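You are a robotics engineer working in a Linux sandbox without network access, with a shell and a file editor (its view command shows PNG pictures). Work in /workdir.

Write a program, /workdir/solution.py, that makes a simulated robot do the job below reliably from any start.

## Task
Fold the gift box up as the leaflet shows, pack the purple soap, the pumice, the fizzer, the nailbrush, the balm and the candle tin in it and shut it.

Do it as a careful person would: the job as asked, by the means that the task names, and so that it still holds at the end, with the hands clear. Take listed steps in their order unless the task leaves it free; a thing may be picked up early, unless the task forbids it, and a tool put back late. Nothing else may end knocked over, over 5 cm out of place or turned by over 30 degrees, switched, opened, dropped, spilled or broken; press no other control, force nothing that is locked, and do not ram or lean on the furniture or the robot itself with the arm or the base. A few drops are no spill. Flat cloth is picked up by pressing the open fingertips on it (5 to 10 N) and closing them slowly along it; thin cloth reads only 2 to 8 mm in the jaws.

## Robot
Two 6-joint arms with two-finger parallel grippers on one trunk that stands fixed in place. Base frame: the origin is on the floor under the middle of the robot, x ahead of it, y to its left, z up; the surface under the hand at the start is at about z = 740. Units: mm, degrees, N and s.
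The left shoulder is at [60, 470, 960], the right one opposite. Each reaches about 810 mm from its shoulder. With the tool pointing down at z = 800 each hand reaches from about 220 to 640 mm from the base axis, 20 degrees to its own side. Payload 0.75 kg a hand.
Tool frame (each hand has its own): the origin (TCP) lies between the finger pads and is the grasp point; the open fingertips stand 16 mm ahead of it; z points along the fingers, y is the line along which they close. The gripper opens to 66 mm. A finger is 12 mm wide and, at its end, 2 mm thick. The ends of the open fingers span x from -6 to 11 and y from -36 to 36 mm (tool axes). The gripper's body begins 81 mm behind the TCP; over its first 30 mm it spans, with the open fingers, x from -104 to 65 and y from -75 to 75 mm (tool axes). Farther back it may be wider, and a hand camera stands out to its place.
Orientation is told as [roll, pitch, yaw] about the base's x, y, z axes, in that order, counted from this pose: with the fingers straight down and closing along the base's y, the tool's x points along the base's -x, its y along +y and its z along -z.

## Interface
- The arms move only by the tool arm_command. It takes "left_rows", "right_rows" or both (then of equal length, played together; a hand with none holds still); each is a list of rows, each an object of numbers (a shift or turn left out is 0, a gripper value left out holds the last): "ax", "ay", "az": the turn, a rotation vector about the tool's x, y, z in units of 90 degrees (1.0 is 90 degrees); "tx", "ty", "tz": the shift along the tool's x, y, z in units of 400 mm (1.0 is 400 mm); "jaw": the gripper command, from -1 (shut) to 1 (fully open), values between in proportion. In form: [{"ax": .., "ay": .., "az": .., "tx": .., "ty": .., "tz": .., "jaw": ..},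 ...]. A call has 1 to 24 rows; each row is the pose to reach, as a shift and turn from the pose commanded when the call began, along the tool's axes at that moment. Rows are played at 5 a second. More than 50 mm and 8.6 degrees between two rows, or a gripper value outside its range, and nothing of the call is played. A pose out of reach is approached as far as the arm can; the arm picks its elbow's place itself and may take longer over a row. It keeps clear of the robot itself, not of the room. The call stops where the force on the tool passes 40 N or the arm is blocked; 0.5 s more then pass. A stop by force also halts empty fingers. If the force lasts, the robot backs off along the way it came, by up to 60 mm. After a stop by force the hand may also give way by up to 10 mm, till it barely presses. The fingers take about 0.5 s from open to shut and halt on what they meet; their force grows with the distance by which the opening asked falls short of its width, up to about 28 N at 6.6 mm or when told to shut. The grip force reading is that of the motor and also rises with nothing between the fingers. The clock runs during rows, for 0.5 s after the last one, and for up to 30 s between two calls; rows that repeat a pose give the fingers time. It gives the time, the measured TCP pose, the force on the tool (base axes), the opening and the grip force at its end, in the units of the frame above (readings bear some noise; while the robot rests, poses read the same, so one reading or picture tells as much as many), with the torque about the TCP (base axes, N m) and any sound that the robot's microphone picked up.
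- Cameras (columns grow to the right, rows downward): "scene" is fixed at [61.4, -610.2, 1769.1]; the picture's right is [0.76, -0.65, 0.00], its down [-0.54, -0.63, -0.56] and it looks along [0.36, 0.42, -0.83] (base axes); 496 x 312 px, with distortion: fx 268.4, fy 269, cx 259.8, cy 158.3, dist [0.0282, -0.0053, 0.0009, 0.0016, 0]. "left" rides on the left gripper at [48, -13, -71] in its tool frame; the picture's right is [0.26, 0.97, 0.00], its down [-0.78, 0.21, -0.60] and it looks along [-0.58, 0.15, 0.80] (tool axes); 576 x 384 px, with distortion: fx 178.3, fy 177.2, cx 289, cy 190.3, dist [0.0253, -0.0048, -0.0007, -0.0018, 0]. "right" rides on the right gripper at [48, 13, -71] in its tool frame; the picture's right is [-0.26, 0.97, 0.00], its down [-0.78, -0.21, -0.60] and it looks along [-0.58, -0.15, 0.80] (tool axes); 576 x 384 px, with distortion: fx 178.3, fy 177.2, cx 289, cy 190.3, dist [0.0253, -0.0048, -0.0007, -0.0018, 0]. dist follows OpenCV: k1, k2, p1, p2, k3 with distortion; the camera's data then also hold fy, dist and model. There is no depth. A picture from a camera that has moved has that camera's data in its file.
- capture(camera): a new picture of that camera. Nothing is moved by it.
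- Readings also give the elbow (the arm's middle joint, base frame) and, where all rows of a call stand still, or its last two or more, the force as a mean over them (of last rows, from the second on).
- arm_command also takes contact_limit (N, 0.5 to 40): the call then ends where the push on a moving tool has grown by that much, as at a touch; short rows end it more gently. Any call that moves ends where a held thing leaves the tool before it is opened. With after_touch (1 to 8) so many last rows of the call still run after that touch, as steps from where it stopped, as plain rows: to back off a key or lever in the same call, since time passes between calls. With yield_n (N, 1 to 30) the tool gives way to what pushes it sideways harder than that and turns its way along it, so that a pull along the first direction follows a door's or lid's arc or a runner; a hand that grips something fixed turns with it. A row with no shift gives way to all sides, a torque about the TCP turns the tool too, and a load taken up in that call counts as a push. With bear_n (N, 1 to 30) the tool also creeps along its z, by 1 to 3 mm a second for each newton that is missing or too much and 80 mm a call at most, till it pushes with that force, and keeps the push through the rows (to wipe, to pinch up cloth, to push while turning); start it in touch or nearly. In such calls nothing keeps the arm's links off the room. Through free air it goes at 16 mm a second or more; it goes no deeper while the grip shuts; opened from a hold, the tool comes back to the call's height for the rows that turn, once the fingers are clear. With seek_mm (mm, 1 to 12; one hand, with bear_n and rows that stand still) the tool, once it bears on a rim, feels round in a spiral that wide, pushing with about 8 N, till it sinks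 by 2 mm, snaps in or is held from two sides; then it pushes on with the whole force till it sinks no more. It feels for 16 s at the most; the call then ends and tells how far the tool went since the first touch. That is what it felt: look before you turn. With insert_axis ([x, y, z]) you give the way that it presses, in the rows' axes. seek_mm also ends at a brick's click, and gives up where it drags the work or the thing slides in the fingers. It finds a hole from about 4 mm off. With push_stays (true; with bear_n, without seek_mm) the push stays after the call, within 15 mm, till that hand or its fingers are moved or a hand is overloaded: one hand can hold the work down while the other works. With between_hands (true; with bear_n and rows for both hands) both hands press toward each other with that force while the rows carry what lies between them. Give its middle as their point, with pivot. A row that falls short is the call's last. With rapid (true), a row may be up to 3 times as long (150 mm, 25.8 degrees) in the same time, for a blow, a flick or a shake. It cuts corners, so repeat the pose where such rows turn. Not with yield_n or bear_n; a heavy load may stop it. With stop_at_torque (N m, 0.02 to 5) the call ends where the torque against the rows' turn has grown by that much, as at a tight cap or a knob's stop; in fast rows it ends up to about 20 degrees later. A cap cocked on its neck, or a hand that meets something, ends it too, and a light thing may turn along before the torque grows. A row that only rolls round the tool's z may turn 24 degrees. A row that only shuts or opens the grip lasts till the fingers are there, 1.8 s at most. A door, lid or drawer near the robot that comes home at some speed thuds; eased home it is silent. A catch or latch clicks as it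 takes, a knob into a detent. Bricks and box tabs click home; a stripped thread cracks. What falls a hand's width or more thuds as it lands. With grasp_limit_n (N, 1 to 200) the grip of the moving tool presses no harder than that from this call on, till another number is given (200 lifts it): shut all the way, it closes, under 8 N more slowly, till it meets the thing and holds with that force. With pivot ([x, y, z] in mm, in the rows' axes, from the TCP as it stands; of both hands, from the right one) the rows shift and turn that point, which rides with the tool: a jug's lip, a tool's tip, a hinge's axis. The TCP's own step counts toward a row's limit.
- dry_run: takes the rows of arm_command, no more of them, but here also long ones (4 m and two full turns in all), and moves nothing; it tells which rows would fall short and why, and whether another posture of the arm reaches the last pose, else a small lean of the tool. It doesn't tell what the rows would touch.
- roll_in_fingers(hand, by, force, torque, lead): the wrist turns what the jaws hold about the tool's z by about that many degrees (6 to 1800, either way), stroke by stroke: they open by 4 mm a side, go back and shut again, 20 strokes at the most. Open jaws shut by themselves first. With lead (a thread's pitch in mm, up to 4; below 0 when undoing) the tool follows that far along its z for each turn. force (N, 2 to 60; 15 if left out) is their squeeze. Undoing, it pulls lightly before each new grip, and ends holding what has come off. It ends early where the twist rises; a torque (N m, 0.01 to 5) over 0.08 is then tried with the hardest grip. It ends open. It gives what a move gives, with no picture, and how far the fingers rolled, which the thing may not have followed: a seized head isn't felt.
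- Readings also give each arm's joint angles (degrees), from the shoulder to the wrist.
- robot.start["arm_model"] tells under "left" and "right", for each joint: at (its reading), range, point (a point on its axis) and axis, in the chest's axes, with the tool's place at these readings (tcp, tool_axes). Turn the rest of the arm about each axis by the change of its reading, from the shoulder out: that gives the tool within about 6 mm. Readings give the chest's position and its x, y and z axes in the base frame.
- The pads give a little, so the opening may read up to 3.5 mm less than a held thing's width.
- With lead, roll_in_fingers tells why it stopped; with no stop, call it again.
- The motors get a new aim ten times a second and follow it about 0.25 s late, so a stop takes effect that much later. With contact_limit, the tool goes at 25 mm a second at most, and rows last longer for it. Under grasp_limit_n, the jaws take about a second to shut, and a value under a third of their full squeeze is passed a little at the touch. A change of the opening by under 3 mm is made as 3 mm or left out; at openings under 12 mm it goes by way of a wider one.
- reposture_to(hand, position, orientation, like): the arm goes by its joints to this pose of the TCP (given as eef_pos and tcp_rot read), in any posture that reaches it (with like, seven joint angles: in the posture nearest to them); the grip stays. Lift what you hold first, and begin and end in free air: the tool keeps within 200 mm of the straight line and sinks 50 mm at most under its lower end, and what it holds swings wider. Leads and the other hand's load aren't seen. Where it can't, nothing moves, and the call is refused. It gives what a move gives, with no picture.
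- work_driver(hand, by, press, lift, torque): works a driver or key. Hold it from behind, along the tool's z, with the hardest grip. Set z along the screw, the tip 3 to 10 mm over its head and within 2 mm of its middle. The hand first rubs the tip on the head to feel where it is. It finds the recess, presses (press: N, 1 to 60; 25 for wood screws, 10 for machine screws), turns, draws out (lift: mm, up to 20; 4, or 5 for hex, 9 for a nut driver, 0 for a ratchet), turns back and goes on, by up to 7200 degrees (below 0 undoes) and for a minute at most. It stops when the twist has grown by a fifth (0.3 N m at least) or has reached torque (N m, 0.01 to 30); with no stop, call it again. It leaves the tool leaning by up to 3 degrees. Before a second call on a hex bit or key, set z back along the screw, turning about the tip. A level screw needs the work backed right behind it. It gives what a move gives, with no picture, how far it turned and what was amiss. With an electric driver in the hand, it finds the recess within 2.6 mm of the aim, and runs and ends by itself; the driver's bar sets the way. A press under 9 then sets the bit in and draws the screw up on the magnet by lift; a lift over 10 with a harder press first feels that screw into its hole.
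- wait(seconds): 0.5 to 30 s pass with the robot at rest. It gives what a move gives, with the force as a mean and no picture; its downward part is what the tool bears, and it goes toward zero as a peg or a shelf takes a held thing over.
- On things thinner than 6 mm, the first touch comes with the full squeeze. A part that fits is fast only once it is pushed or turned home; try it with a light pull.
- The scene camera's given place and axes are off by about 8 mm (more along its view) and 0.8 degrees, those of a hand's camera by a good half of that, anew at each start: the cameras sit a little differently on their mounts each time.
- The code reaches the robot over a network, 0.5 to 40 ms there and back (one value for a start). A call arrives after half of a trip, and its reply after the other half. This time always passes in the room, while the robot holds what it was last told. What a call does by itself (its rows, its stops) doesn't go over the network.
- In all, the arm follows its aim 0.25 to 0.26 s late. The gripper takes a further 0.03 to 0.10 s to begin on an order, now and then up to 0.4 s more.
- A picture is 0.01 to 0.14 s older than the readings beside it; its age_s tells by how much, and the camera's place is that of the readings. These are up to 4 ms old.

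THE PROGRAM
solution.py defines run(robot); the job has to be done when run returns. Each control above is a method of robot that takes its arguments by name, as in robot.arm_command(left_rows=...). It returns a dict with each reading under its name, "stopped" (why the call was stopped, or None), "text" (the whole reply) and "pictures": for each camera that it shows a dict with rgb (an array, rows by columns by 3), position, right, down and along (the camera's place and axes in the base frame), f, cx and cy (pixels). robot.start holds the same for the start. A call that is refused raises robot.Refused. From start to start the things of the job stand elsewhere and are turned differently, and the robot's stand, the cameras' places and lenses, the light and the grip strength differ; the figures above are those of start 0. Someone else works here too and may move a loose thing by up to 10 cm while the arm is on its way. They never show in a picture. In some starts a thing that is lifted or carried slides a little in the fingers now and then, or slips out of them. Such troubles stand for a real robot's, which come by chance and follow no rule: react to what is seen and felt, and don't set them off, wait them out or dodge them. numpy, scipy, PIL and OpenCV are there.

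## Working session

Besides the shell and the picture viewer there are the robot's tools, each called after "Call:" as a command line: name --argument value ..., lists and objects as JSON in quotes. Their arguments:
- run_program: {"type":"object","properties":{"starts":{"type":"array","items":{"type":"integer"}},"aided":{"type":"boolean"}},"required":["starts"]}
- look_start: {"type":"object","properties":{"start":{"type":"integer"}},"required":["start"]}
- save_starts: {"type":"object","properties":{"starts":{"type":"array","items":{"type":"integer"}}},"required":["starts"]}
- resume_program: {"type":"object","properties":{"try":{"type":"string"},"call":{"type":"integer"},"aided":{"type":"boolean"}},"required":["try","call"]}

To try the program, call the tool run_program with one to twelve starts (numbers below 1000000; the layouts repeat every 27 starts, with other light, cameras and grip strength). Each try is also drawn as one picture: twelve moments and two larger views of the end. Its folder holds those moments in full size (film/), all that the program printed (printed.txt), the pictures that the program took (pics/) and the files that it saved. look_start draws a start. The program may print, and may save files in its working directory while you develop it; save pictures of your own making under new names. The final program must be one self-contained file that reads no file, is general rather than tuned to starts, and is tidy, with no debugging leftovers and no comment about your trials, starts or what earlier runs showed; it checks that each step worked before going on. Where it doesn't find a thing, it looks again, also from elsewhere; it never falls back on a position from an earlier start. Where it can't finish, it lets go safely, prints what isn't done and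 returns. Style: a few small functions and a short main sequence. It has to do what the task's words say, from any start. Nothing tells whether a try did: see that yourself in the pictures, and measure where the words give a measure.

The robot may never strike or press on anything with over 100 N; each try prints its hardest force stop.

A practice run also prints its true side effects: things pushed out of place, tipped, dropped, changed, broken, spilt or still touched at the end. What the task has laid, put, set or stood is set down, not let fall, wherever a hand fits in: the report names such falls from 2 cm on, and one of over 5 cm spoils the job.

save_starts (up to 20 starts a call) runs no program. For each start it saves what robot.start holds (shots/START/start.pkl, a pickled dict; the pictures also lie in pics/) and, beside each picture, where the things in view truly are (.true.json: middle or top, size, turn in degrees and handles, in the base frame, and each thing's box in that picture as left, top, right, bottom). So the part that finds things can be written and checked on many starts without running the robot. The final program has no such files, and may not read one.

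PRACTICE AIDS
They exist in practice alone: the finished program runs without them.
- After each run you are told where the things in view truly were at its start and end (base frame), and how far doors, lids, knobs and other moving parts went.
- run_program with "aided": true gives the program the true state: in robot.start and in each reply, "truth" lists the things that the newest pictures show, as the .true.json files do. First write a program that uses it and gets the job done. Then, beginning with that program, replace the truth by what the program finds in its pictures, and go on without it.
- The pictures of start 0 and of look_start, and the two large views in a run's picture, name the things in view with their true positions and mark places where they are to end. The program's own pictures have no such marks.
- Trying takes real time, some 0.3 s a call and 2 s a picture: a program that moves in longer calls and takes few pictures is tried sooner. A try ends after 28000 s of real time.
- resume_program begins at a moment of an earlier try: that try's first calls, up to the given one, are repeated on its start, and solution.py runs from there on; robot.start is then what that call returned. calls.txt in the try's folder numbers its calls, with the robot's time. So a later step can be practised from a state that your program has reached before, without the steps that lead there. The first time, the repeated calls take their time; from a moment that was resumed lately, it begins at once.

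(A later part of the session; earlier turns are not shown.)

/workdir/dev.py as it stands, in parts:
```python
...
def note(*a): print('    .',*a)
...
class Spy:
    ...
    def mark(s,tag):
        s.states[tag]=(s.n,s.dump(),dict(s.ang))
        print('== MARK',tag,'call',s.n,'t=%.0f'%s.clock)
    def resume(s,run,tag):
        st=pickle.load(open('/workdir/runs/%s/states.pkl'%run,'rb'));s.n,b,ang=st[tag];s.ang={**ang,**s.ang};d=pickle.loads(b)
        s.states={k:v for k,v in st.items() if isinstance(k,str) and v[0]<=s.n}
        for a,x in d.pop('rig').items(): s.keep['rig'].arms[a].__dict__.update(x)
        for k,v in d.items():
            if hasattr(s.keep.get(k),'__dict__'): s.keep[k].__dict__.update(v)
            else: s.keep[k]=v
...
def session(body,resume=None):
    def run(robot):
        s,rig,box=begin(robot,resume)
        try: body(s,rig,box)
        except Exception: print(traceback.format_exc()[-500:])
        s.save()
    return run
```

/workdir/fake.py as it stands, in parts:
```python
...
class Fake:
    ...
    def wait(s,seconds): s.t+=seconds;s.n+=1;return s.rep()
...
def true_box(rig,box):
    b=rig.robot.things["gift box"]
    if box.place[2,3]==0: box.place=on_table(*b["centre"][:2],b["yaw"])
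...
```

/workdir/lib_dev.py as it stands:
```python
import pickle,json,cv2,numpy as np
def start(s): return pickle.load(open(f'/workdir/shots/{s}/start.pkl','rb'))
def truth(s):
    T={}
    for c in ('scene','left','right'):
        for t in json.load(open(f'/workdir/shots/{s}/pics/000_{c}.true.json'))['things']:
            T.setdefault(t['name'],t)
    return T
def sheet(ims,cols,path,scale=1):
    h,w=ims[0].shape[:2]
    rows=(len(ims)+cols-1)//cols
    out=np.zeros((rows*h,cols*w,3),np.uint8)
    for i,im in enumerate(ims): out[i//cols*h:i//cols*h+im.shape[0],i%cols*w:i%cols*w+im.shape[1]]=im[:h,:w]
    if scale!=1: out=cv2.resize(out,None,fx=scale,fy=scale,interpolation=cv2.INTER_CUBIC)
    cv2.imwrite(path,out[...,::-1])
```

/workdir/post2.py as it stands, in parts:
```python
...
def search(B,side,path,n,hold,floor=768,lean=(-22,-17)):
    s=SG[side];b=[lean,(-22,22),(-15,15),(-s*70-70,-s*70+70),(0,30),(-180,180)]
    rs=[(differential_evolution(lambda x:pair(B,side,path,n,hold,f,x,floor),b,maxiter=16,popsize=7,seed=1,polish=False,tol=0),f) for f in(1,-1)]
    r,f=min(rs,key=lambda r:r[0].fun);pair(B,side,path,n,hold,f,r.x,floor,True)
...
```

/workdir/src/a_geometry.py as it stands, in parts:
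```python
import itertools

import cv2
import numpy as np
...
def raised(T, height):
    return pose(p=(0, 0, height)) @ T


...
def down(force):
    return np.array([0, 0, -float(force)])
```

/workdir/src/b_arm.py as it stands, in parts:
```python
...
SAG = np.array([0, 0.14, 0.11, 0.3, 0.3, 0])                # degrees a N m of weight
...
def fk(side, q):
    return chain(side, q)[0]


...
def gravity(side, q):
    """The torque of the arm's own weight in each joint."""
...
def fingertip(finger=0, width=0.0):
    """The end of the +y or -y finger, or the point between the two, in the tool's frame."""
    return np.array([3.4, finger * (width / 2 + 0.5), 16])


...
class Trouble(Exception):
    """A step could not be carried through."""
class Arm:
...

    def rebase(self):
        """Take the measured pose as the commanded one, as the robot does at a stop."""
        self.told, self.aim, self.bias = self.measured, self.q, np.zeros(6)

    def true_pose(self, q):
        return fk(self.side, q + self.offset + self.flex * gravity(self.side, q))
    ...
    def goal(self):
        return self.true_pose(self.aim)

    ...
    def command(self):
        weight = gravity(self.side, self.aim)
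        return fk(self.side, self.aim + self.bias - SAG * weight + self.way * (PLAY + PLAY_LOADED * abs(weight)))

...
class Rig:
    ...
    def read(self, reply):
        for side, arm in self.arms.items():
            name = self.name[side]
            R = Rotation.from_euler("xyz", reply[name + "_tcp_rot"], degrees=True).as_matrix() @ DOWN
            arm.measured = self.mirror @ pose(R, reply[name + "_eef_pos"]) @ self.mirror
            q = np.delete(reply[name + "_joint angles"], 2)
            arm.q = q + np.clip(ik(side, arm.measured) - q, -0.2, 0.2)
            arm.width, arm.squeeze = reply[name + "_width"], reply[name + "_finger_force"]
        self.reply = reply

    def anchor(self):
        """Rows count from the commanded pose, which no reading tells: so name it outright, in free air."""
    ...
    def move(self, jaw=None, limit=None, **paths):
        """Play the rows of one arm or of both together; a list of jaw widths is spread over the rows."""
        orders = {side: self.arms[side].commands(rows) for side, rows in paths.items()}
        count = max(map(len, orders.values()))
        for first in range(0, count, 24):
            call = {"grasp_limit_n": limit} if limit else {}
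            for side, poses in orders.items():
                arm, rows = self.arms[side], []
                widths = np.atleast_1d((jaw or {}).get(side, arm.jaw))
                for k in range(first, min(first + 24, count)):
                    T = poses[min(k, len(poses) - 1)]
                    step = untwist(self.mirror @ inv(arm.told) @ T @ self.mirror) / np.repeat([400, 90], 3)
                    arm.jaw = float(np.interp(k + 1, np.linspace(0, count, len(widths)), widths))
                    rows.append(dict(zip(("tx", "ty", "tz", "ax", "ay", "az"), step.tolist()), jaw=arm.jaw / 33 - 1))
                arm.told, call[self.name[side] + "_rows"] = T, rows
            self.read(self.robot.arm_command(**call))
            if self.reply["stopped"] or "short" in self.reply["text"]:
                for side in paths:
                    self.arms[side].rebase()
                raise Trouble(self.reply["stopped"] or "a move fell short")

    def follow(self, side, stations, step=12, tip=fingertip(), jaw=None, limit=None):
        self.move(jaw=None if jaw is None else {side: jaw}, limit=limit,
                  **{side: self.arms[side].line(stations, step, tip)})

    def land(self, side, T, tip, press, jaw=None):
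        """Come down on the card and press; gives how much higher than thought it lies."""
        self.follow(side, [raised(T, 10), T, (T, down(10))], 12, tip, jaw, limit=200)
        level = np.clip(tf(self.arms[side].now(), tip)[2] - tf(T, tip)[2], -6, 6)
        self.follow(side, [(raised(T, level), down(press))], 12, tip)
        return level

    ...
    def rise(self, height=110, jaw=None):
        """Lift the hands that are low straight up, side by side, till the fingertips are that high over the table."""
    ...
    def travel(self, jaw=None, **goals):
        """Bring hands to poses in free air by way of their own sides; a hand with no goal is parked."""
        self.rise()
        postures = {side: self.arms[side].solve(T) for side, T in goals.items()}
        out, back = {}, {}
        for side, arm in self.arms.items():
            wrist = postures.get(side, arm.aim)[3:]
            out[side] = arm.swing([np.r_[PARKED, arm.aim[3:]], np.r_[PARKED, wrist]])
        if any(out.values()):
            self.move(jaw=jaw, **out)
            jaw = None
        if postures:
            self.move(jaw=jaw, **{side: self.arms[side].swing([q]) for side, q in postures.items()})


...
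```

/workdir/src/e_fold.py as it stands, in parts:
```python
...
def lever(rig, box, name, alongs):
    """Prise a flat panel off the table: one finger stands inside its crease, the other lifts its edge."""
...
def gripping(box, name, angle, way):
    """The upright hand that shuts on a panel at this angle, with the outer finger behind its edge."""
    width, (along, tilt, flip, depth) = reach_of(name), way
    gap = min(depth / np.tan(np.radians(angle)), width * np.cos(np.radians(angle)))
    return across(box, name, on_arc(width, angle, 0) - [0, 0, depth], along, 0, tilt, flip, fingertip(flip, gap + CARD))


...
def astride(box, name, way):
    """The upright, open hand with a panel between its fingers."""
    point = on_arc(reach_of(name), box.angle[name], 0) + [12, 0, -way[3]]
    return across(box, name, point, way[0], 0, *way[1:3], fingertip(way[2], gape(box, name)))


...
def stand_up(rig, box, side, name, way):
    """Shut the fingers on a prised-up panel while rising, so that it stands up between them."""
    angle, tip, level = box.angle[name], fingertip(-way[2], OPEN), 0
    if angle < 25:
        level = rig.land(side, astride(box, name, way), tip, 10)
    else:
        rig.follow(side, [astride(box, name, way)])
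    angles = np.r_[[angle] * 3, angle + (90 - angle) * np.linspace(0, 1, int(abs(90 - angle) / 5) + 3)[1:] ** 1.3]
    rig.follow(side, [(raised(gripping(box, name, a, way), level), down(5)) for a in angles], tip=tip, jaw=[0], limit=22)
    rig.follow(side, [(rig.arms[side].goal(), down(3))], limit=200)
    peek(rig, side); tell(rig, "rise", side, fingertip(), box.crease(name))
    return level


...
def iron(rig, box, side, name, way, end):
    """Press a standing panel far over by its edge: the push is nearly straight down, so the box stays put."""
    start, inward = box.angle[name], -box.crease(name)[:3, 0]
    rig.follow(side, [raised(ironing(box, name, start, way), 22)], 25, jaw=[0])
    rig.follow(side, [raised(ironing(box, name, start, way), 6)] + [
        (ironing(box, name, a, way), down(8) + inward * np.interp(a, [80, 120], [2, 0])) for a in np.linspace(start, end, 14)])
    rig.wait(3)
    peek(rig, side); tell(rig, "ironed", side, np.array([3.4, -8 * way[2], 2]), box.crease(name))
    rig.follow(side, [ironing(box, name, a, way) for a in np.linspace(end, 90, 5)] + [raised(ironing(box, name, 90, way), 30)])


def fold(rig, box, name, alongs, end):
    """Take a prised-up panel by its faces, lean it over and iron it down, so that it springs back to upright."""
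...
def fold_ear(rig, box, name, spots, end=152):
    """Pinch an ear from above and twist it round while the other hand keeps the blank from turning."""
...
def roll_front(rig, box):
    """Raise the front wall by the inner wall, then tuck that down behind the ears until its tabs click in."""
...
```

Call:
resume_program --try "051_start0" --call 24 --aided true

```text
start 0: the program ran to its end; ended at 108 s after 36 calls; force stops 0; side effects: gift box right side is still touched; picture: runs/053_start0/film.png
truly, at the start (base frame, mm): gift box middle [390.0, 13.0, 741.0], turned 12.0 degrees; purple soap middle [550.0, 255.0, 750.0], turned 81.0 degrees; gift box inside top [389.0, 14.0, 743.0], turned 12.0 degrees; pumice middle [572.0, 496.0, 750.0], turned 145.0 degrees; fizzer middle [681.0, -171.0, 749.0], turned 29.0 degrees; nailbrush middle [674.0, -369.0, 751.0], turned 100.0 degrees; balm middle [423.0, 543.0, 749.0], turned 128.0 degrees; candle tin middle [529.0, -372.0, 749.0], turned -107.0 degrees; gift box left back ear middle [256.0, 104.0, 741.0], turned to 0.0 degrees (shut 90.0, open 0.0); gift box back wall middle [365.0, 127.0, 741.0], turned to -0.0 degrees (shut 90.0, open 0.0); gift box left lid wing middle [242.0, 219.0, 741.0], turned to 0.0 degrees (shut 90.0, open 0.0); gift box left side middle [280.0, -11.0, 741.0], turned to 0.0 degrees (shut 90.0, open 0.0); gift box lid middle [342.0, 237.0, 741.0], turned to 0.0 degrees (shut 90.0, open 0.0); gift box right back ear middle [475.0, 150.0, 741.0], turned to 0.0 degrees (shut 90.0, open 0.0); gift box right lid wing middle [441.0, 261.0, 741.0], turned to 0.0 degrees (shut 90.0, open 0.0); gift box lid flap middle [320.0, 342.0, 741.0], turned to 0.0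 degrees (shut 90.0, open 0.0)
truly, at the end (base frame, mm): gift box middle [367.0, 4.0, 741.0], turned 2.0 degrees; purple soap middle [550.0, 255.0, 750.0], turned 81.0 degrees; gift box inside top [367.0, 5.0, 743.0], turned 2.0 degrees; pumice middle [572.0, 496.0, 750.0], turned 145.0 degrees; fizzer middle [681.0, -171.0, 749.0], turned 29.0 degrees; nailbrush middle [674.0, -369.0, 751.0], turned 100.0 degrees; candle tin middle [529.0, -372.0, 749.0], turned -107.0 degrees; gift box right side middle [475.0, 7.0, 755.0], turned to 33.1 degrees (shut 90.0, open 0.0); gift box right back ear middle [471.0, 123.0, 756.0], turned to 0.3 degrees (shut 90.0, open 0.0); gift box back wall middle [364.0, 121.0, 742.0], turned to 0.1 degrees (shut 90.0, open 0.0); gift box right front ear middle [478.0, -111.0, 756.0], turned to 0.2 degrees (shut 90.0, open 0.0); gift box front wall middle [370.0, -114.0, 742.0], turned to 0.4 degrees (shut 90.0, open 0.0); gift box right lid wing middle [462.0, 239.0, 742.0], turned to 0.3 degrees (shut 90.0, open 0.0); gift box wall top middle [371.0, -143.0, 742.0], turned to -0.0 degrees (shut 90.0, open 0.0); gift box left side middle [263.0, 1.0, 760.0], turned to 47.4 degrees (shut 90.0, open 0.0); gift box lid middle [361.0, 233.0, 742.0], turned to -0.1 degrees (shut 90.0, open 0.0)
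truly, parts that move: gift box left back ear turns from 90 (shut) to 0 (open) degrees: 0 at the start, 0 to 0.3 on the way, 0.3 at the end; gift box back wall turns from 90 (shut) to 0 (open) degrees: -0 at the start, -0 to 0.2 on the way, 0.1 at the end; gift box left lid wing turns from 90 (shut) to 0 (open) degrees: 0 at the start, 0 to 0.5 on the way, 0.5 at the end; gift box left side turns from 90 (shut) to 0 (open) degrees: 0 at the start, 0 to 88.6 on the way, 47.4 at the end; gift box lid turns from 90 (shut) to 0 (open) degrees: 0 at the start, -0.1 to 0 on the way, -0.1 at the end; gift box right back ear turns from 90 (shut) to 0 (open) degrees: 0 at the start, 0 to 0.4 on the way, 0.3 at the end; gift box right lid wing turns from 90 (shut) to 0 (open) degrees: 0 at the start, 0 to 0.3 on the way, 0.3 at the end; gift box lid flap turns from 90 (shut) to 0 (open) degrees: 0 at the start, 0 to 0.1 on the way, 0.1 at the end
    . score [(27, 'left'), (27, 'right')]
34 rise [409.0, 15.0] 12.0 s-=89 | p[-2.  1. 28.] e[ 0.3  1.3 -0.7] L[ 0.8 -2.8 -1.1] F4 w2.0
38 carried [373.0, 3.0] 1.0 s-=48 s+=1
== MARK carried call 38 t=68
    . score [(14, 'left'), (4, 'right')]
    side+ set 0.8
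    side+ set 20.9
== MARK l+ call 52 t=95
    . score [(23, 'left'), (12, 'right')]
move(jaw=None if jaw is None else {side: jaw}, limit=limit,
    ~~~~~~~~~^^^^^^^^^^^^^^^^^^^^^^^^^^^^^^^^^^^^^^^^^^^^^^^^^^^^^^^
              **{side: self.arms[side].line(stations, step, tip)})
              ^^^^^^^^^^^^^^^^^^^^^^^^^^^^^^^^^^^^^^^^^^^^^^^^^^^^
  File "/workdir/src/b_arm.py", line 227, in move
    raise Trouble(self.reply["stopped"] or "a move fell short")
<run_path>.Trouble: stopped in row 5 (left hand): the held thing left the tool; the commanded pose is now the measured one
```

```bash
cd /workdir; cat tr.py; cat runs/053_start0/calls.txt | tail -12 | cut -c1-300; python3 tr.py 053_start0 52 62
```

```text
exec(open('/workdir/dev.py').read())
run=sorted(glob.glob('runs/*'))[-1] if sys.argv[1]=='-' else glob.glob('runs/%s*'%sys.argv[1])[0]
lo,hi=map(int,sys.argv[2:4])
class R: pass
for n,name,sides,st,r,ang,b in pickle.load(open(run+'/trace.pkl','rb')):
    if not lo<=n<=hi: continue
    d=pickle.loads(st);x=R();x.start=r;mir=d.get('mirrored',False);g=Rig(x,mir);B=on_table(*b['centre'][:2],b['yaw']) if b else np.eye(4)
    for k in (sides or SIGN):
        k=g.name[k];a=g.arms[k];q,w=a.q,a.width;a.__dict__.update(d['rig'][k]);a.q=q;t=fingertip()
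        print(n,'%.0fs'%r['clock'],k[0],'p',tf(inv(B)@a.now(),t),'e',B[:3,:3].T@(tf(a.now(),t)-tf(a.goal(),t)),'L',B[:3,:3].T@load(a,t),'F',np.round(r[g.name[k]+'_ft_force']),'w',w,'dq',a.aim+a.bias-a.q,r['stopped'] or '')
49 88.5 s arm_command
50 91.3 s arm_command
51 95.0 s arm_command
52 95.0 s capture
53 96.3 s arm_command
54 99.2 s arm_command
55 102.0 s arm_command
56 103.3 s arm_command
57 103.3 s capture
58 105.6 s arm_command
59 106.3 s arm_command
60 108.2 s arm_command
53 96s l p [116.4  37.8 111.1] e [ 1.1 -0.1  1.1] L [-0.2  0.  -0.2] F [ 1.  0. -3.] w 66.0 dq [-0.  -0.2  0.6  0.3 -0.4 -0. ] 
54 99s l p [ 20.8 367.8 292.8] e [ 1.7 -0.4  0. ] L [-2.8  0.9  1.4] F [ 6. -2.  3.] w 66.0 dq [-0.1 -0.5  0.5  0.2 -0.3 -0.1] 
54 99s r p [  88.  -332.1  351.7] e [-2.4 -0.8 -2.5] L [6.9 2.3 0.7] F [1. 0. 0.] w 66.0 dq [-0.   0.3 -0.6  0.3 -0.  -0.3] 
55 102s l p [112.2  37.9 111.9] e [-0.7 -2.1  0.4] L [-1.9  2.5  1. ] F [-9.  7. -1.] w 66.0 dq [-0.3  0.1 -0.1  0.2  0.4 -0.1] 
56 103s l p [110.9  39.2  50.7] e [-1.9 -0.8 -0.8] L [0.1 0.4 0.4] F [ 2. -2.  2.] w 66.0 dq [-0.1  0.2 -0.6 -0.2  0.5  0.2] 
58 106s l p [111.9  40.1   0.7] e [-0.9  0.1 -0.8] L [ 0.9 -0.6 -9.7] F [ 6. -4. 18.] w 66.0 dq [-0.1  1.5  0.2 -0.3  0.4 -0.3] 
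59 106s l p [112.   40.1   0.7] e [-0.8  0.1  0.1] L [  1.5  -1.2 -10.7] F [ 3. -3. 18.] w 66.0 dq [-0.1  1.7  0.1 -0.3  0.4 -0.2] 
60 108s l p [113.5  38.3  10.1] e [ 28.1  -0.6 -23.4] L [-56.   56.1  47.7] F [ 1. -0.  6.] w 27.9 dq [ 2.1 -5.4  7.6 -0.8 -0.3  0.8] stopped in row 5 (left hand): the held thing left the tool; the commanded pose is now the measured one
```

View /workdir/runs/053_start0/film.png

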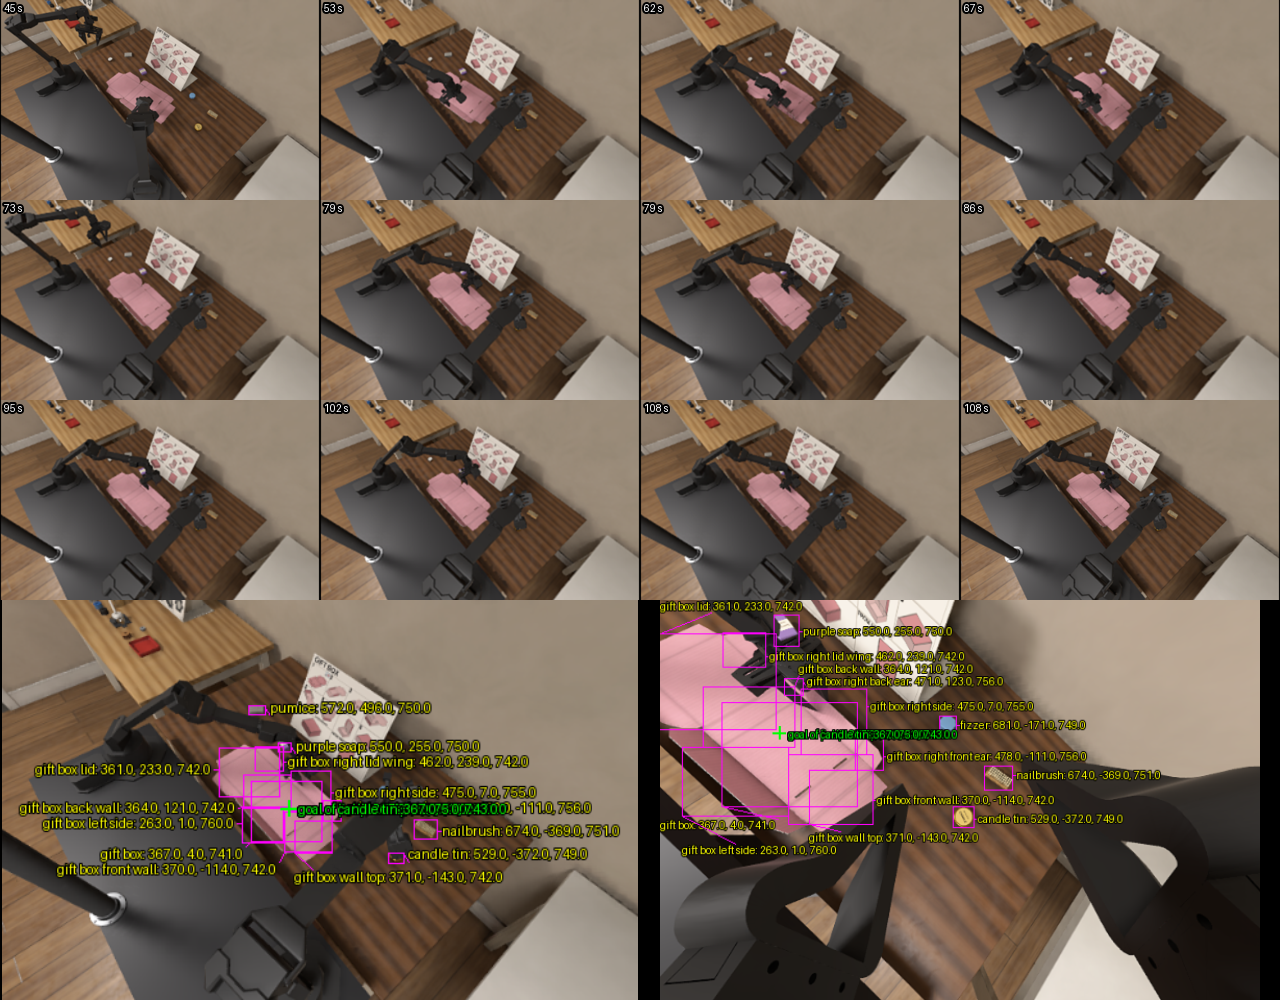

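```bash
cd /workdir; cat > solution.py <<'EOF'
exec(open('/workdir/dev.py').read())
def body(s,rig,box):
  arm=rig.arms['left'];t=fingertip()
  arm.rebase();arm.jaw=0;true_box(rig,box)
  def show(tag): print(tag,'q-aim',np.round(arm.q-arm.aim,2).tolist(),'p',tf(inv(box.place)@arm.now(),t),'e',tf(arm.now(),t)-tf(arm.goal(),t),'w',arm.width,arm.squeeze)
  print(s.start['text'][:600]);print('sag',np.round(SAG*gravity('left',arm.q),2))
  show('stop');rig.wait(1);show('wait')
  rig.follow('left',[arm.goal()]*3,jaw=[66]);show('open')
  rig.follow('left',[raised(arm.goal(),50)]);show('up')
  rig.follow('left',[raised(arm.goal(),-10)]);show('down')
  rig.anchor();show('anchor')
  rig.follow('left',[raised(arm.goal(),10)]);show('up')
  rig.follow('left',[raised(arm.goal(),-10)]);show('down')
run=session(body,('053_start0','l+'))
EOF
cat fake.py; grep -l "held thing" runs/*/printed.txt
```

```text
"""offline run of solution.py on a robot that goes where it is told"""
import os,sys;os.makedirs('/tmp/fk',exist_ok=True);os.chdir('/tmp/fk');sys.path.insert(0,'/workdir')
from lib_dev import start,truth
src=open('/workdir/solution.py').read();exec(src)
class Fake:
    class Refused(Exception): pass
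    def __init__(s,n):
        s.start=dict(start(n));s.start['truth']=list(truth(n).values());s.T={k:pose(Rotation.from_euler('xyz',s.start[k+'_tcp_rot'],degrees=True).as_matrix()@DOWN,s.start[k+'_eef_pos']) for k in SIGN};s.w={k:66 for k in SIGN};s.t=0;s.n=0
    def rep(s):
        r=dict(clock=s.t,stopped=None,text='',pictures=s.start['pictures'])
        for k,T in s.T.items(): r.update({k+'_eef_pos':T[:3,3],k+'_tcp_rot':Rotation.from_matrix(T[:3,:3]@DOWN).as_euler('xyz',degrees=True),k+'_joint angles':np.insert(ik(k,T),2,0),k+'_width':s.w[k],k+'_finger_force':0,k+'_ft_force':ZERO})
        return r
    def arm_command(s,**kw):
        s.n+=1;T0=dict(s.T);n=max(len(kw.get(k+'_rows',[])) for k in SIGN);s.t+=n*.2+.5
        for i in range(n):
            for k in SIGN:
                if k+'_rows' not in kw: continue
                r=kw[k+'_rows'][i];T=T0[k]@twist(np.array([r[a] for a in('tx','ty','tz','ax','ay','az')])*np.repeat([400,90],3));d=untwist(inv(s.T[k])@T)
                if np.linalg.norm(d[:3])>50 or np.linalg.norm(d[3:])>8.6: print('LONG ROW',s.n,i,k,d)
                s.T[k]=T;s.w[k]=(r['jaw']+1)*33
                P=tf(T,hand_points(s.w[k]))
                if np.maximum(P[:,0]-178,P[:,2]-835).min()<0: print('ROBOT',s.n,i,k)
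                if np.minimum(P[:,0]-670,250-abs(P[:,1])).max()>0: print('LEAFLET',s.n,i,k)
            g=cKDTree(tf(s.T['left'],hand_points(s.w['left']))).query(tf(s.T['right'],hand_points(s.w['right'])))[0].min()
            if g<18: print('GAP',s.n,i,round(g))
        return s.rep()
    def reposture_to(s,hand,position,orientation,like): s.n+=1;s.t+=1;s.T[hand]=pose(Rotation.from_euler('xyz',orientation,degrees=True).as_matrix()@DOWN,position);return s.rep()
    def wait(s,seconds): s.t+=seconds;s.n+=1;return s.rep()
    def capture(s,camera): s.n+=1;return s.rep()
def tell(*a,**k): pass
def true_box(rig,box):
    b=rig.robot.things["gift box"]
    if box.place[2,3]==0: box.place=on_table(*b["centre"][:2],b["yaw"])
_begin=begin
def begin(robot,resume=None):
    s,rig,box=_begin(robot,resume)
    for k,a in rig.arms.items(): robot.T[k]=a.told;robot.w[k]=a.jaw
    return s,rig,box
_lever,_fold,_look=lever,fold,look
def lever(rig,box,name,*a):
    global look
    n=[0]
    def look(rig,box,side):
        n[0]+=1
        if n[0]>1: box.angle[name]=20
    _lever(rig,box,name,*a);look=_look
def fold(rig,box,name,*a): _fold(rig,box,name,*a);box.angle[name]=88
_carry=carry
def carry(rig,box,name,*a): _carry(rig,box,name,*a);box.angle[name]=max(46,box.angle[name])
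t0=time.time();f=Fake(int(sys.argv[1]) if len(sys.argv)>1 else 0);run(f);print('robot time',f.t,'cpu',time.time()-t0)
runs/023_start0/printed.txt
runs/038_start0/printed.txt
runs/039_start0/printed.txt
runs/051_start0/printed.txt
runs/053_start0/printed.txt
```

Call:
resume_program --try "053_start0" --call 60 --aided true

```text
start 0: the program ran to its end; ended at 117 s after 8 calls; force stops 0; side effects: none; picture: runs/054_start0/film.png
truly, at the start (base frame, mm): gift box middle [390.0, 13.0, 741.0], turned 12.0 degrees; purple soap middle [550.0, 255.0, 750.0], turned 81.0 degrees; gift box inside top [389.0, 14.0, 743.0], turned 12.0 degrees; pumice middle [572.0, 496.0, 750.0], turned 145.0 degrees; fizzer middle [681.0, -171.0, 749.0], turned 29.0 degrees; nailbrush middle [674.0, -369.0, 751.0], turned 100.0 degrees; balm middle [423.0, 543.0, 749.0], turned 128.0 degrees; candle tin middle [529.0, -372.0, 749.0], turned -107.0 degrees; gift box left back ear middle [256.0, 104.0, 741.0], turned to 0.0 degrees (shut 90.0, open 0.0); gift box back wall middle [365.0, 127.0, 741.0], turned to -0.0 degrees (shut 90.0, open 0.0); gift box left lid wing middle [242.0, 219.0, 741.0], turned to 0.0 degrees (shut 90.0, open 0.0); gift box left side middle [280.0, -11.0, 741.0], turned to 0.0 degrees (shut 90.0, open 0.0); gift box lid middle [342.0, 237.0, 741.0], turned to 0.0 degrees (shut 90.0, open 0.0); gift box right back ear middle [475.0, 150.0, 741.0], turned to 0.0 degrees (shut 90.0, open 0.0); gift box right lid wing middle [441.0, 261.0, 741.0], turned to 0.0 degrees (shut 90.0, open 0.0); gift box lid flap middle [320.0, 342.0, 741.0], turned to 0.0 degrees (shut 90.0, open 0.0)
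truly, at the end (base frame, mm): gift box middle [367.0, 3.0, 741.0], turned 1.0 degrees; purple soap middle [550.0, 255.0, 750.0], turned 81.0 degrees; gift box inside top [367.0, 5.0, 743.0], turned 1.0 degrees; pumice middle [572.0, 496.0, 750.0], turned 145.0 degrees; fizzer middle [681.0, -171.0, 749.0], turned 29.0 degrees; nailbrush middle [674.0, -369.0, 751.0], turned 100.0 degrees; balm middle [423.0, 543.0, 749.0], turned 128.0 degrees; candle tin middle [529.0, -372.0, 749.0], turned -107.0 degrees; gift box right side middle [477.0, 6.0, 751.0], turned to 21.7 degrees (shut 90.0, open 0.0); gift box right back ear middle [474.0, 123.0, 751.0], turned to 0.3 degrees (shut 90.0, open 0.0); gift box back wall middle [364.0, 121.0, 742.0], turned to 0.0 degrees (shut 90.0, open 0.0); gift box right front ear middle [480.0, -111.0, 751.0], turned to 0.2 degrees (shut 90.0, open 0.0); gift box right lid wing middle [463.0, 239.0, 742.0], turned to 0.3 degrees (shut 90.0, open 0.0); gift box front wall middle [370.0, -114.0, 742.0], turned to 0.4 degrees (shut 90.0, open 0.0); gift box left side middle [263.0, 1.0, 760.0], turned to 47.4 degrees (shut 90.0, open 0.0); gift box wall top middle [371.0, -143.0, 742.0], turned to -0.0 degrees (shut 90.0, open 0.0)
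truly, parts that move: gift box left back ear turns from 90 (shut) to 0 (open) degrees: 0 at the start, 0 to 0.3 on the way, 0.3 at the end; gift box back wall turns from 90 (shut) to 0 (open) degrees: -0 at the start, -0 to 0.2 on the way, 0 at the end; gift box left lid wing turns from 90 (shut) to 0 (open) degrees: 0 at the start, 0 to 0.5 on the way, 0.5 at the end; gift box left side turns from 90 (shut) to 0 (open) degrees: 0 at the start, 0 to 88.6 on the way, 47.4 at the end; gift box lid turns from 90 (shut) to 0 (open) degrees: 0 at the start, 0 to 0 on the way, -0 at the end; gift box right back ear turns from 90 (shut) to 0 (open) degrees: 0 at the start, 0 to 0.4 on the way, 0.3 at the end; gift box right lid wing turns from 90 (shut) to 0 (open) degrees: 0 at the start, 0 to 0.3 on the way, 0.3 at the end; gift box lid flap turns from 90 (shut) to 0 (open) degrees: 0 at the start, 0 to 0.1 on the way, 0.1 at the end
clock: 108.2
left_eef_pos: [480.3, 45.8, 769.6]
left_tcp_rot: [-0.3, -13.5, -84.2]
left_ft_force: [0.9, -0.6, 6.0]
left_torque: [0.21, 0.39, 0.01]
left_width: 27.9
left_finger_force: 13.6
left_joint angles: [42.2, 56.8, 0.0, 54.8, 10.7, 59.0, -46.9]
left_elbow: [270.0, 279.1, 1074.0]
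right_eef_pos: [458.2, -332.8, 1106.0]
right_tcp_rot: [29.8, 37.5, -104.0]
right_ft_force: [0.8, -0.6, 0.7]
right_torque: [-0.02, 0.13, 0.0]
right_width: 66.0
right_finger_force: 0.0
right_joint angles: [12.0, -14.3, 0.0, 108.5, 22.0, 43.4, 116.1]
right_elbow: [44.0, -473.1, 1264.9]
left joints allow a turn about 
sag [ 0.   1.4  0.4 -0.1  0.1  0. ]
stop q-aim [0.0, 0.0, 0.0, 0.0, 0.0, 0.0] p [113.4  38.2   9.9] e [0. 0. 0.] w 27.9 13.6
wait q-aim [-0.06, -0.13, -0.12, 0.16, 0.12, 0.29] p [114.   37.8  11.8] e [ 0.6 -0.5  2. ] w 24.5 19.0
open q-aim [-0.04, -0.18, -0.11, 0.09, -0.19, -0.53] p [115.   37.   12.4] e [ 1.6 -1.2  2.6] w 66.0 0.1
up q-aim [-0.04, -1.13, -0.06, -0.01, -0.3, -0.56] p [117.   35.5  72.1] e [ 3.7 -2.6 12.3] w 66.0 0.1
down q-aim [-0.05, -1.22, 0.4, 0.17, -0.69, -0.64] p [116.4  35.6  60.7] e [ 3.1 -2.5 10.8] w 66.0 0.1
anchor q-aim [-0.06, -0.09, 0.41, 0.18, -0.57, -0.16] p [113.8  38.2  48.9] e [ 0.4 -0.1 -0.9] w 66.0 0.2
up q-aim [-0.09, -0.11, -0.03, 0.09, 0.12, -0.25] p [113.8  38.6  61.1] e [0.4 0.4 1.3] w 66.0 0.1
down q-aim [-0.15, -0.18, 0.15, 0.04, 0.26, 0.08] p [113.4  40.   50.7] e [0.  1.8 0.9] w 66.0 0.1
```

```bash
cd /workdir; python3 - <<'EOF'
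import re
p='src/b_arm.py';s=open(p).read()
s=s.replace('''        """Take the measured pose as the commanded one, as the robot does at a stop."""
        self.told, self.aim, self.bias = self.measured, self.q, np.zeros(6)
''','''        """Take the pose that holds the arm where it is as the commanded one, as the robot does at a stop."""
        self.aim, self.bias, self.way = self.q, np.zeros(6), np.zeros(6)
        self.told, self.adrift = self.command(), True
''')
s=s.replace('''        for side, arm in self.arms.items():
            arm.told = arm.command()
            T =''','''        for side, arm in self.arms.items():
            if not arm.adrift:
                continue
            arm.told, arm.adrift = arm.command(), False
            T =''')
s=s.replace('''        count = max(map(len, orders.values()))
        for first in range(0, count, 24):
''','''        first, count = 0, max(map(len, orders.values()))
        while first < count:
''')
s=s.replace('''            if self.reply["stopped"] or "short" in self.reply["text"]:
                for side in paths:
                    self.arms[side].rebase()
                raise Trouble(self.reply["stopped"] or "a move fell short")
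''','''            stop = self.reply["stopped"] or ("a move fell short" if "short" in self.reply["text"] else "")
            slip = re.search(r"row (\\d+).*held thing left", stop)
            if stop and not slip:
                for arm in self.arms.values():
                    arm.rebase()
                raise Trouble(stop)
            first += int(slip[1]) if slip else 24
            for side, poses in orders.items() if slip else ():
                note("slip", stop)
                self.arms[side].told, self.arms[side].adrift = poses[min(first, len(poses)) - 1], True
''')
s=s.replace('''        self.rise()
        postures =''','''        self.rise()
        self.anchor()
        postures =''')
open(p,'w').write(s)
p='src/a_geometry.py';s=open(p).read()
s=s.replace('import itertools\n','import itertools\nimport re\n')
open(p,'w').write(s)
p='src/e_fold.py';s=open(p).read()
s=s.replace('''    angles = np.r_[[angle] * 3, angle + (90 - angle) * np.linspace(0, 1, int(abs(90 - angle) / 5) + 3)[1:] ** 1.3]
''','''    angles = np.degrees(np.arctan2(1, np.linspace(1 / np.tan(np.radians(angle)), 0, int(abs(90 - angle) / 8) + 3)))
''')
open(p,'w').write(s)
p='dev.py';s=open(p).read()
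s=s.replace("s.keep['rig'].arms[a].__dict__.update(x)","s.keep['rig'].arms[a].__dict__.update({'adrift':False,**x})")
open(p,'w').write(s)
EOF
cat > solution.py <<'EOF'
exec(open('/workdir/dev.py').read())
def body(s,rig,box):
  fold(rig,box,'side+',(-40,0,40),156);s.mark('s+')
  fold(rig,box,'side-',(-40,0,40),156);s.mark('s-')
  if not all(84<box.angle[k]<97 for k in ('side+','side-')): return
  lever(rig,box,'inner',(0,));s.mark('li')
  for name,spots in (('back ear+',[(0,-117)]),('back ear-',[(0,-117)]),('front ear+',[(0,120)]),('front ear-',[(0,120)])):
    fold_ear(rig,box,name,spots);s.mark(name)
  roll_front(rig,box);s.mark('front')
run=session(body,('053_start0','l+'))
EOF
python3 fake.py | tail -30
```

```text
    . score [(23, 'left'), (12, 'right')]
== MARK s+ call 74 t=44
    . score [(6, 'left'), (6, 'right')]
== MARK s- call 95 t=87
    . score [(25, 'right')]
    inner set -0.0
    inner set 20.0
== MARK li call 104 t=107
    . left gap inf room 30 25
    left -1 (0, -117)
== MARK back ear+ call 124 t=144
    . left gap 19 room 25 22
    left -1 (0, -117)
== MARK back ear- call 144 t=187
    . right gap inf room 27 25
    right 1 (0, 120)
== MARK front ear+ call 164 t=227
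    . right gap 20 room 26 22
    right 1 (0, 120)
== MARK front ear- call 184 t=265
    . right gap 14 room 27 11
    right (0, 0, -1, np.float64(17.06680515195087)) (0, 55)
== MARK lifted call 204 t=299
== MARK front call 228 t=323
robot time 322.5000000000001 cpu 1.8828580379486084
```

Call:
resume_program --try "053_start0" --call 52 --aided true

```text
start 0: the program ran to its end; ended at 184 s after 45 calls; force stops 0; side effects: none; picture: runs/055_start0/film.png
truly, at the start (base frame, mm): gift box middle [390.0, 13.0, 741.0], turned 12.0 degrees; purple soap middle [550.0, 255.0, 750.0], turned 81.0 degrees; gift box inside top [389.0, 14.0, 743.0], turned 12.0 degrees; pumice middle [572.0, 496.0, 750.0], turned 145.0 degrees; fizzer middle [681.0, -171.0, 749.0], turned 29.0 degrees; nailbrush middle [674.0, -369.0, 751.0], turned 100.0 degrees; balm middle [423.0, 543.0, 749.0], turned 128.0 degrees; candle tin middle [529.0, -372.0, 749.0], turned -107.0 degrees; gift box left back ear middle [256.0, 104.0, 741.0], turned to 0.0 degrees (shut 90.0, open 0.0); gift box back wall middle [365.0, 127.0, 741.0], turned to -0.0 degrees (shut 90.0, open 0.0); gift box left lid wing middle [242.0, 219.0, 741.0], turned to 0.0 degrees (shut 90.0, open 0.0); gift box left side middle [280.0, -11.0, 741.0], turned to 0.0 degrees (shut 90.0, open 0.0); gift box lid middle [342.0, 237.0, 741.0], turned to 0.0 degrees (shut 90.0, open 0.0); gift box right back ear middle [475.0, 150.0, 741.0], turned to 0.0 degrees (shut 90.0, open 0.0); gift box right lid wing middle [441.0, 261.0, 741.0], turned to 0.0 degrees (shut 90.0, open 0.0); gift box lid flap middle [320.0, 342.0, 741.0], turned to 0.0 degrees (shut 90.0, open 0.0)
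truly, at the end (base frame, mm): gift box middle [383.0, 9.0, 742.0], turned 3.0 degrees; purple soap middle [550.0, 255.0, 750.0], turned 81.0 degrees; gift box inside top [383.0, 10.0, 743.0], turned 3.0 degrees; pumice middle [572.0, 496.0, 750.0], turned 145.0 degrees; fizzer middle [681.0, -171.0, 749.0], turned 29.0 degrees; nailbrush middle [674.0, -369.0, 751.0], turned 100.0 degrees; balm middle [423.0, 543.0, 749.0], turned 128.0 degrees; candle tin middle [529.0, -372.0, 749.0], turned -107.0 degrees; gift box left side middle [295.0, 4.0, 767.0], turned to 86.0 degrees (shut 90.0, open 0.0); gift box left front ear middle [296.0, -113.0, 767.0], turned to -10.7 degrees (shut 90.0, open 0.0); gift box front wall middle [390.0, -108.0, 742.0], turned to 0.1 degrees (shut 90.0, open 0.0); gift box wall top middle [391.0, -137.0, 742.0], turned to -0.0 degrees (shut 90.0, open 0.0); gift box left back ear middle [283.0, 119.0, 767.0], turned to -10.8 degrees (shut 90.0, open 0.0); gift box inner wall middle [393.0, -166.0, 742.0], turned to -0.0 degrees (shut 90.0, open 0.0); gift box right side middle [476.0, 14.0, 766.0], turned to 74.6 degrees (shut 90.0, open 0.0); gift box back wall middle [376.0, 126.0, 742.0], turned to -0.0 degrees (shut 90.0, open 0.0)
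truly, parts that move: gift box left back ear turns from 90 (shut) to 0 (open) degrees: 0 at the start, -28.4 to 0.3 on the way, -10.8 at the end; gift box back wall turns from 90 (shut) to 0 (open) degrees: -0 at the start, -0.9 to 1.5 on the way, -0 at the end; gift box left lid wing turns from 90 (shut) to 0 (open) degrees: 0 at the start, 0 to 0.5 on the way, 0.5 at the end; gift box left side turns from 90 (shut) to 0 (open) degrees: 0 at the start, 0 to 148.7 on the way, 86 at the end; gift box lid turns from 90 (shut) to 0 (open) degrees: 0 at the start, 0 to 0 on the way, -0 at the end; gift box right back ear turns from 90 (shut) to 0 (open) degrees: 0 at the start, -1.7 to 0.4 on the way, -1.4 at the end; gift box right lid wing turns from 90 (shut) to 0 (open) degrees: 0 at the start, 0 to 0.3 on the way, 0.3 at the end; gift box lid flap turns from 90 (shut) to 0 (open) degrees: 0 at the start, 0 to 0.1 on the way, 0.1 at the end
    . score [(23, 'left'), (12, 'right')]
    . slip stopped in row 5 (left hand): the held thing left the tool; the commanded pose is now the measured one
63 rise [369.0, 0.0] 2.0 tilt5 back=2 s-=47 s+=83 | p[ 1. 38. 47.] e[ 2.6 -2.1 15.4] L[  6.8  -8.2 -16.9] F4 w2.0
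66 leant [379.0, -1.0] 5.0 tilt6 back=1 s-=47 be+=-2 s+=135 fe+=-1 | p[-20.  36.  38.] e[ 3.5 -3.8 16.1] L[ 14.  -17.  -19.9] F2 w2.0
69 up [377.0, 0.0] 3.0 s-=47 be+=-1 s+=75 fe+=-1
73 ironed [377.0, 0.0] 3.0 s-=47 be+=-1 s+=75 fe+=-1 | p[-45.  41.  27.] e[0.7 1.5 4.8] L[ 11.7 -15.4 -19.7] F3 w0.0
75 done [377.0, 0.0] 3.0 s-=47 be+=-1 s+=75 fe+=-1
== MARK s+ call 75 t=141
    . score [(8, 'left'), (12, 'right')]
85 rise [378.0, 0.0] 3.0 tilt2 s-=86 s+=75 fe+=-1 | p[ 0. 43. 23.] e[ 2.3  2.7 -6.5] L[0.8 1.6 3.7] F4 w2.0
88 leant [382.0, 2.0] 3.0 tilt3 be-=-4 s-=137 fe-=-4 s+=75 fe+=-1 | p[-18.  40.  17.] e[ 3.4  0.4 -3.6] L[-1.1 -0.4 -0.3] F9 w2.0
91 up [376.0, 3.0] 3.0 be-=-1 s-=77 fe-=-1 s+=75 fe+=-1
95 ironed [380.0, 7.0] 3.0 be-=-28 s-=149 fe-=-28 s+=75 fe+=-1 | p[-46.  39.  26.] e[-0.1 -0.9  3.6] L[ -0.9  -1.3 -12.5] F16 w0.0
97 done [383.0, 9.0] 3.0 be-=-11 s-=86 fe-=-11 s+=75
== MARK s- call 97 t=184
```

```bash
cd /workdir; python3 - <<'EOF'
import re
p='src/b_arm.py';s=open(p).read()
s=s.replace('''            for side, poses in orders.items() if slip else ():
                note("slip", stop)
                self.arms[side].told, self.arms[side].adrift = poses[min(first, len(poses)) - 1], True
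''','''            for side in paths if slip else ():
                note("slip", stop)
                self.arms[side].told, self.arms[side].adrift = self.arms[side].resting(), True
''')
s=s.replace('''    def rebase(self):
        """Take the pose that holds the arm where it is as the commanded one, as the robot does at a stop."""
        self.aim, self.bias, self.way = self.q, np.zeros(6), np.zeros(6)
        self.told, self.adrift = self.command(), True
''','''    def resting(self):
        """The command that holds the arm where it is: about what the robot puts in force at a stop."""
        return fk(self.side, self.q - SAG * gravity(self.side, self.q))

    def rebase(self):
        self.told, self.adrift = self.resting(), True
        self.aim, self.bias, self.way = self.q, np.zeros(6), np.zeros(6)
''')
s=s.replace('''        self.follow(side, [(raised(T, level), down(press))], 12, tip)
''','''        self.follow(side, [(raised(T, level), down(press)) if press else raised(T, level + 3)], 12, tip)
''')
open(p,'w').write(s)
p='src/e_fold.py';s=open(p).read()
s=s.replace("level = rig.land(side, astride(box, name, way), tip, 10)","level = rig.land(side, astride(box, name, way), tip, 0)")
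s=s.replace('''    rig.follow(side, [(raised(gripping(box, name, a, way), level), down(5)) for a in angles], tip=tip, jaw=[0], limit=22)
''','''    rig.follow(side, [(raised(gripping(box, name, a, way), level + 3 * (1 - f)), down(5 * f))
                      for a, f in zip(angles, np.linspace(0, 1, len(angles)) ** 2)], tip=tip, jaw=[0], limit=22)
''')
s=s.replace("down(8) + inward * np.interp(a, [80, 120], [2, 0]))","down(np.interp(a, [110, 150], [6, 12])) + inward * np.interp(a, [80, 120], [2, 0]))")
open(p,'w').write(s)
EOF
sed -i 's/,156)/,158)/' solution.py; python3 fake.py | tail -3
```

```text
== MARK lifted call 204 t=299
== MARK front call 228 t=323
robot time 322.9000000000001 cpu 2.036510705947876
```

Call:
resume_program --try "053_start0" --call 52 --aided true

```text
start 0: the program ran to its end; ended at 158 s after 30 calls; force stops 0; side effects: none; picture: runs/056_start0/film.png
truly, at the start (base frame, mm): gift box middle [390.0, 13.0, 741.0], turned 12.0 degrees; purple soap middle [550.0, 255.0, 750.0], turned 81.0 degrees; gift box inside top [389.0, 14.0, 743.0], turned 12.0 degrees; pumice middle [572.0, 496.0, 750.0], turned 145.0 degrees; fizzer middle [681.0, -171.0, 749.0], turned 29.0 degrees; nailbrush middle [674.0, -369.0, 751.0], turned 100.0 degrees; balm middle [423.0, 543.0, 749.0], turned 128.0 degrees; candle tin middle [529.0, -372.0, 749.0], turned -107.0 degrees; gift box left back ear middle [256.0, 104.0, 741.0], turned to 0.0 degrees (shut 90.0, open 0.0); gift box back wall middle [365.0, 127.0, 741.0], turned to -0.0 degrees (shut 90.0, open 0.0); gift box left lid wing middle [242.0, 219.0, 741.0], turned to 0.0 degrees (shut 90.0, open 0.0); gift box left side middle [280.0, -11.0, 741.0], turned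 to 0.0 degrees (shut 90.0, open 0.0); gift box lid middle [342.0, 237.0, 741.0], turned to 0.0 degrees (shut 90.0, open 0.0); gift box right back ear middle [475.0, 150.0, 741.0], turned to 0.0 degrees (shut 90.0, open 0.0); gift box right lid wing middle [441.0, 261.0, 741.0], turned to 0.0 degrees (shut 90.0, open 0.0); gift box lid flap middle [320.0, 342.0, 741.0], turned to 0.0 degrees (shut 90.0, open 0.0)
truly, at the end (base frame, mm): gift box middle [327.0, 7.0, 741.0], turned -1.0 degrees; purple soap middle [550.0, 255.0, 750.0], turned 81.0 degrees; gift box inside top [327.0, 9.0, 743.0], turned -1.0 degrees; pumice middle [572.0, 496.0, 750.0], turned 145.0 degrees; fizzer middle [681.0, -171.0, 749.0], turned 29.0 degrees; nailbrush middle [674.0, -369.0, 751.0], turned 100.0 degrees; balm middle [423.0, 543.0, 749.0], turned 128.0 degrees; candle tin middle [529.0, -372.0, 749.0], turned -107.0 degrees; gift box left side middle [223.0, 9.0, 760.0], turned to 47.1 degrees (shut 90.0, open 0.0); gift box left back ear middle [226.0, 125.0, 760.0], turned to 0.3 degrees (shut 90.0, open 0.0); gift box back wall middle [329.0, 124.0, 742.0], turned to 0.0 degrees (shut 90.0, open 0.0); gift box left front ear middle [221.0, -109.0, 760.0], turned to -0.0 degrees (shut 90.0, open 0.0); gift box left lid wing middle [230.0, 241.0, 742.0], turned to 0.5 degrees (shut 90.0, open 0.0); gift box front wall middle [325.0, -110.0, 742.0], turned to 0.2 degrees (shut 90.0, open 0.0); gift box right side middle [437.0, 5.0, 754.0], turned to 28.0 degrees (shut 90.0, open 0.0); gift box lid middle [331.0, 236.0, 742.0], turned to -0.0 degrees (shut 90.0, open 0.0)
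truly, parts that move: gift box left back ear turns from 90 (shut) to 0 (open) degrees: 0 at the start, 0 to 0.3 on the way, 0.3 at the end; gift box back wall turns from 90 (shut) to 0 (open) degrees: -0 at the start, -0 to 0.1 on the way, 0 at the end; gift box left lid wing turns from 90 (shut) to 0 (open) degrees: 0 at the start, 0 to 0.5 on the way, 0.5 at the end; gift box left side turns from 90 (shut) to 0 (open) degrees: 0 at the start, 0 to 47.5 on the way, 47.1 at the end; gift box lid turns from 90 (shut) to 0 (open) degrees: 0 at the start, 0 to 0 on the way, -0 at the end; gift box right back ear turns from 90 (shut) to 0 (open) degrees: 0 at the start, 0 to 0.3 on the way, 0.3 at the end; gift box right lid wing turns from 90 (shut) to 0 (open) degrees: 0 at the start, 0 to 0.3 on the way, 0.3 at the end; gift box lid flap turns from 90 (shut) to 0 (open) degrees: 0 at the start, 0 to 0.1 on the way, 0.1 at the end
    . score [(23, 'left'), (12, 'right')]
62 rise [339.0, 8.0] 1.0 s-=47 s+=55 | p[-4. 42. 30.] e[-2.3  2.1 -2. ] L[ 3.6 -4.  -4.6] F3 w8.2
    . slip stopped in row 21 (left hand): the held thing left the tool; the commanded pose is now the measured one
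65 leant [339.0, 6.0] 0.0 s-=47 s+=37 | p[-28.  41.  18.] e[-3.8  1.4 -4.1] L[ 4.2 -4.3 -2.6] F1 w0.0
68 up [344.0, 6.0] 0.0 s-=47 s+=34
72 ironed [327.0, 7.0] -1.0 s-=47 s+=28 | p[-50.  51.   5.] e[ -3.2  11.1 -15.5] L[-0.3 -0.3 -3.5] F9 w0.0
74 done [327.0, 7.0] -1.0 s-=47 s+=28
== MARK s+ call 74 t=142
    . score [(10, 'left'), (5, 'right')]
x, name, way)])
    ~~~~~~~~~~^^^^^^^^^^^^^^^^^^^^^^^^^^^^^^^^^
  File "/workdir/src/b_arm.py", line 242, in follow
    self.move(jaw=None if jaw is None else {side: jaw}, limit=limit,
    ~~~~~~~~~^^^^^^^^^^^^^^^^^^^^^^^^^^^^^^^^^^^^^^^^^^^^^^^^^^^^^^^
              **{side: self.arms[side].line(stations, step, tip)})
              ^^^^^^^^^^^^^^^^^^^^^^^^^^^^^^^^^^^^^^^^^^^^^^^^^^^^
  File "/workdir/src/b_arm.py", line 235, in move
    raise Trouble(stop)
<run_path>.Trouble: a move fell short
```

```bash
cd /workdir; python3 - <<'EOF'
p='src/e_fold.py';s=open(p).read()
s=s.replace('''    rig.follow(side, [(raised(gripping(box, name, a, way), level + 3 * (1 - f)), down(5 * f))
                      for a, f in zip(angles, np.linspace(0, 1, len(angles)) ** 2)], tip=tip, jaw=[0], limit=22)
    rig.follow(side, [(rig.arms[side].goal(), down(3))], limit=200)
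''','''    path = [raised(gripping(box, name, a, way), level + lift) for a, lift in zip(angles, np.linspace(1, 10, len(angles)))]
    rig.follow(side, path[:1] * 2 + path, tip=tip, jaw=[0], limit=22)
    rig.follow(side, path[-1:] * 2 + [(raised(path[-1], -8), down(2))], limit=200)
''')
open(p,'w').write(s)
p='src/b_arm.py';s=open(p).read()
s=s.replace("if press else raised(T, level + 3)]","if press else raised(T, level + 1)]")
open(p,'w').write(s)
EOF
python3 fake.py | tail -3
```

```text
== MARK lifted call 204 t=300
== MARK front call 228 t=324
robot time 323.90000000000015 cpu 2.116149425506592
```

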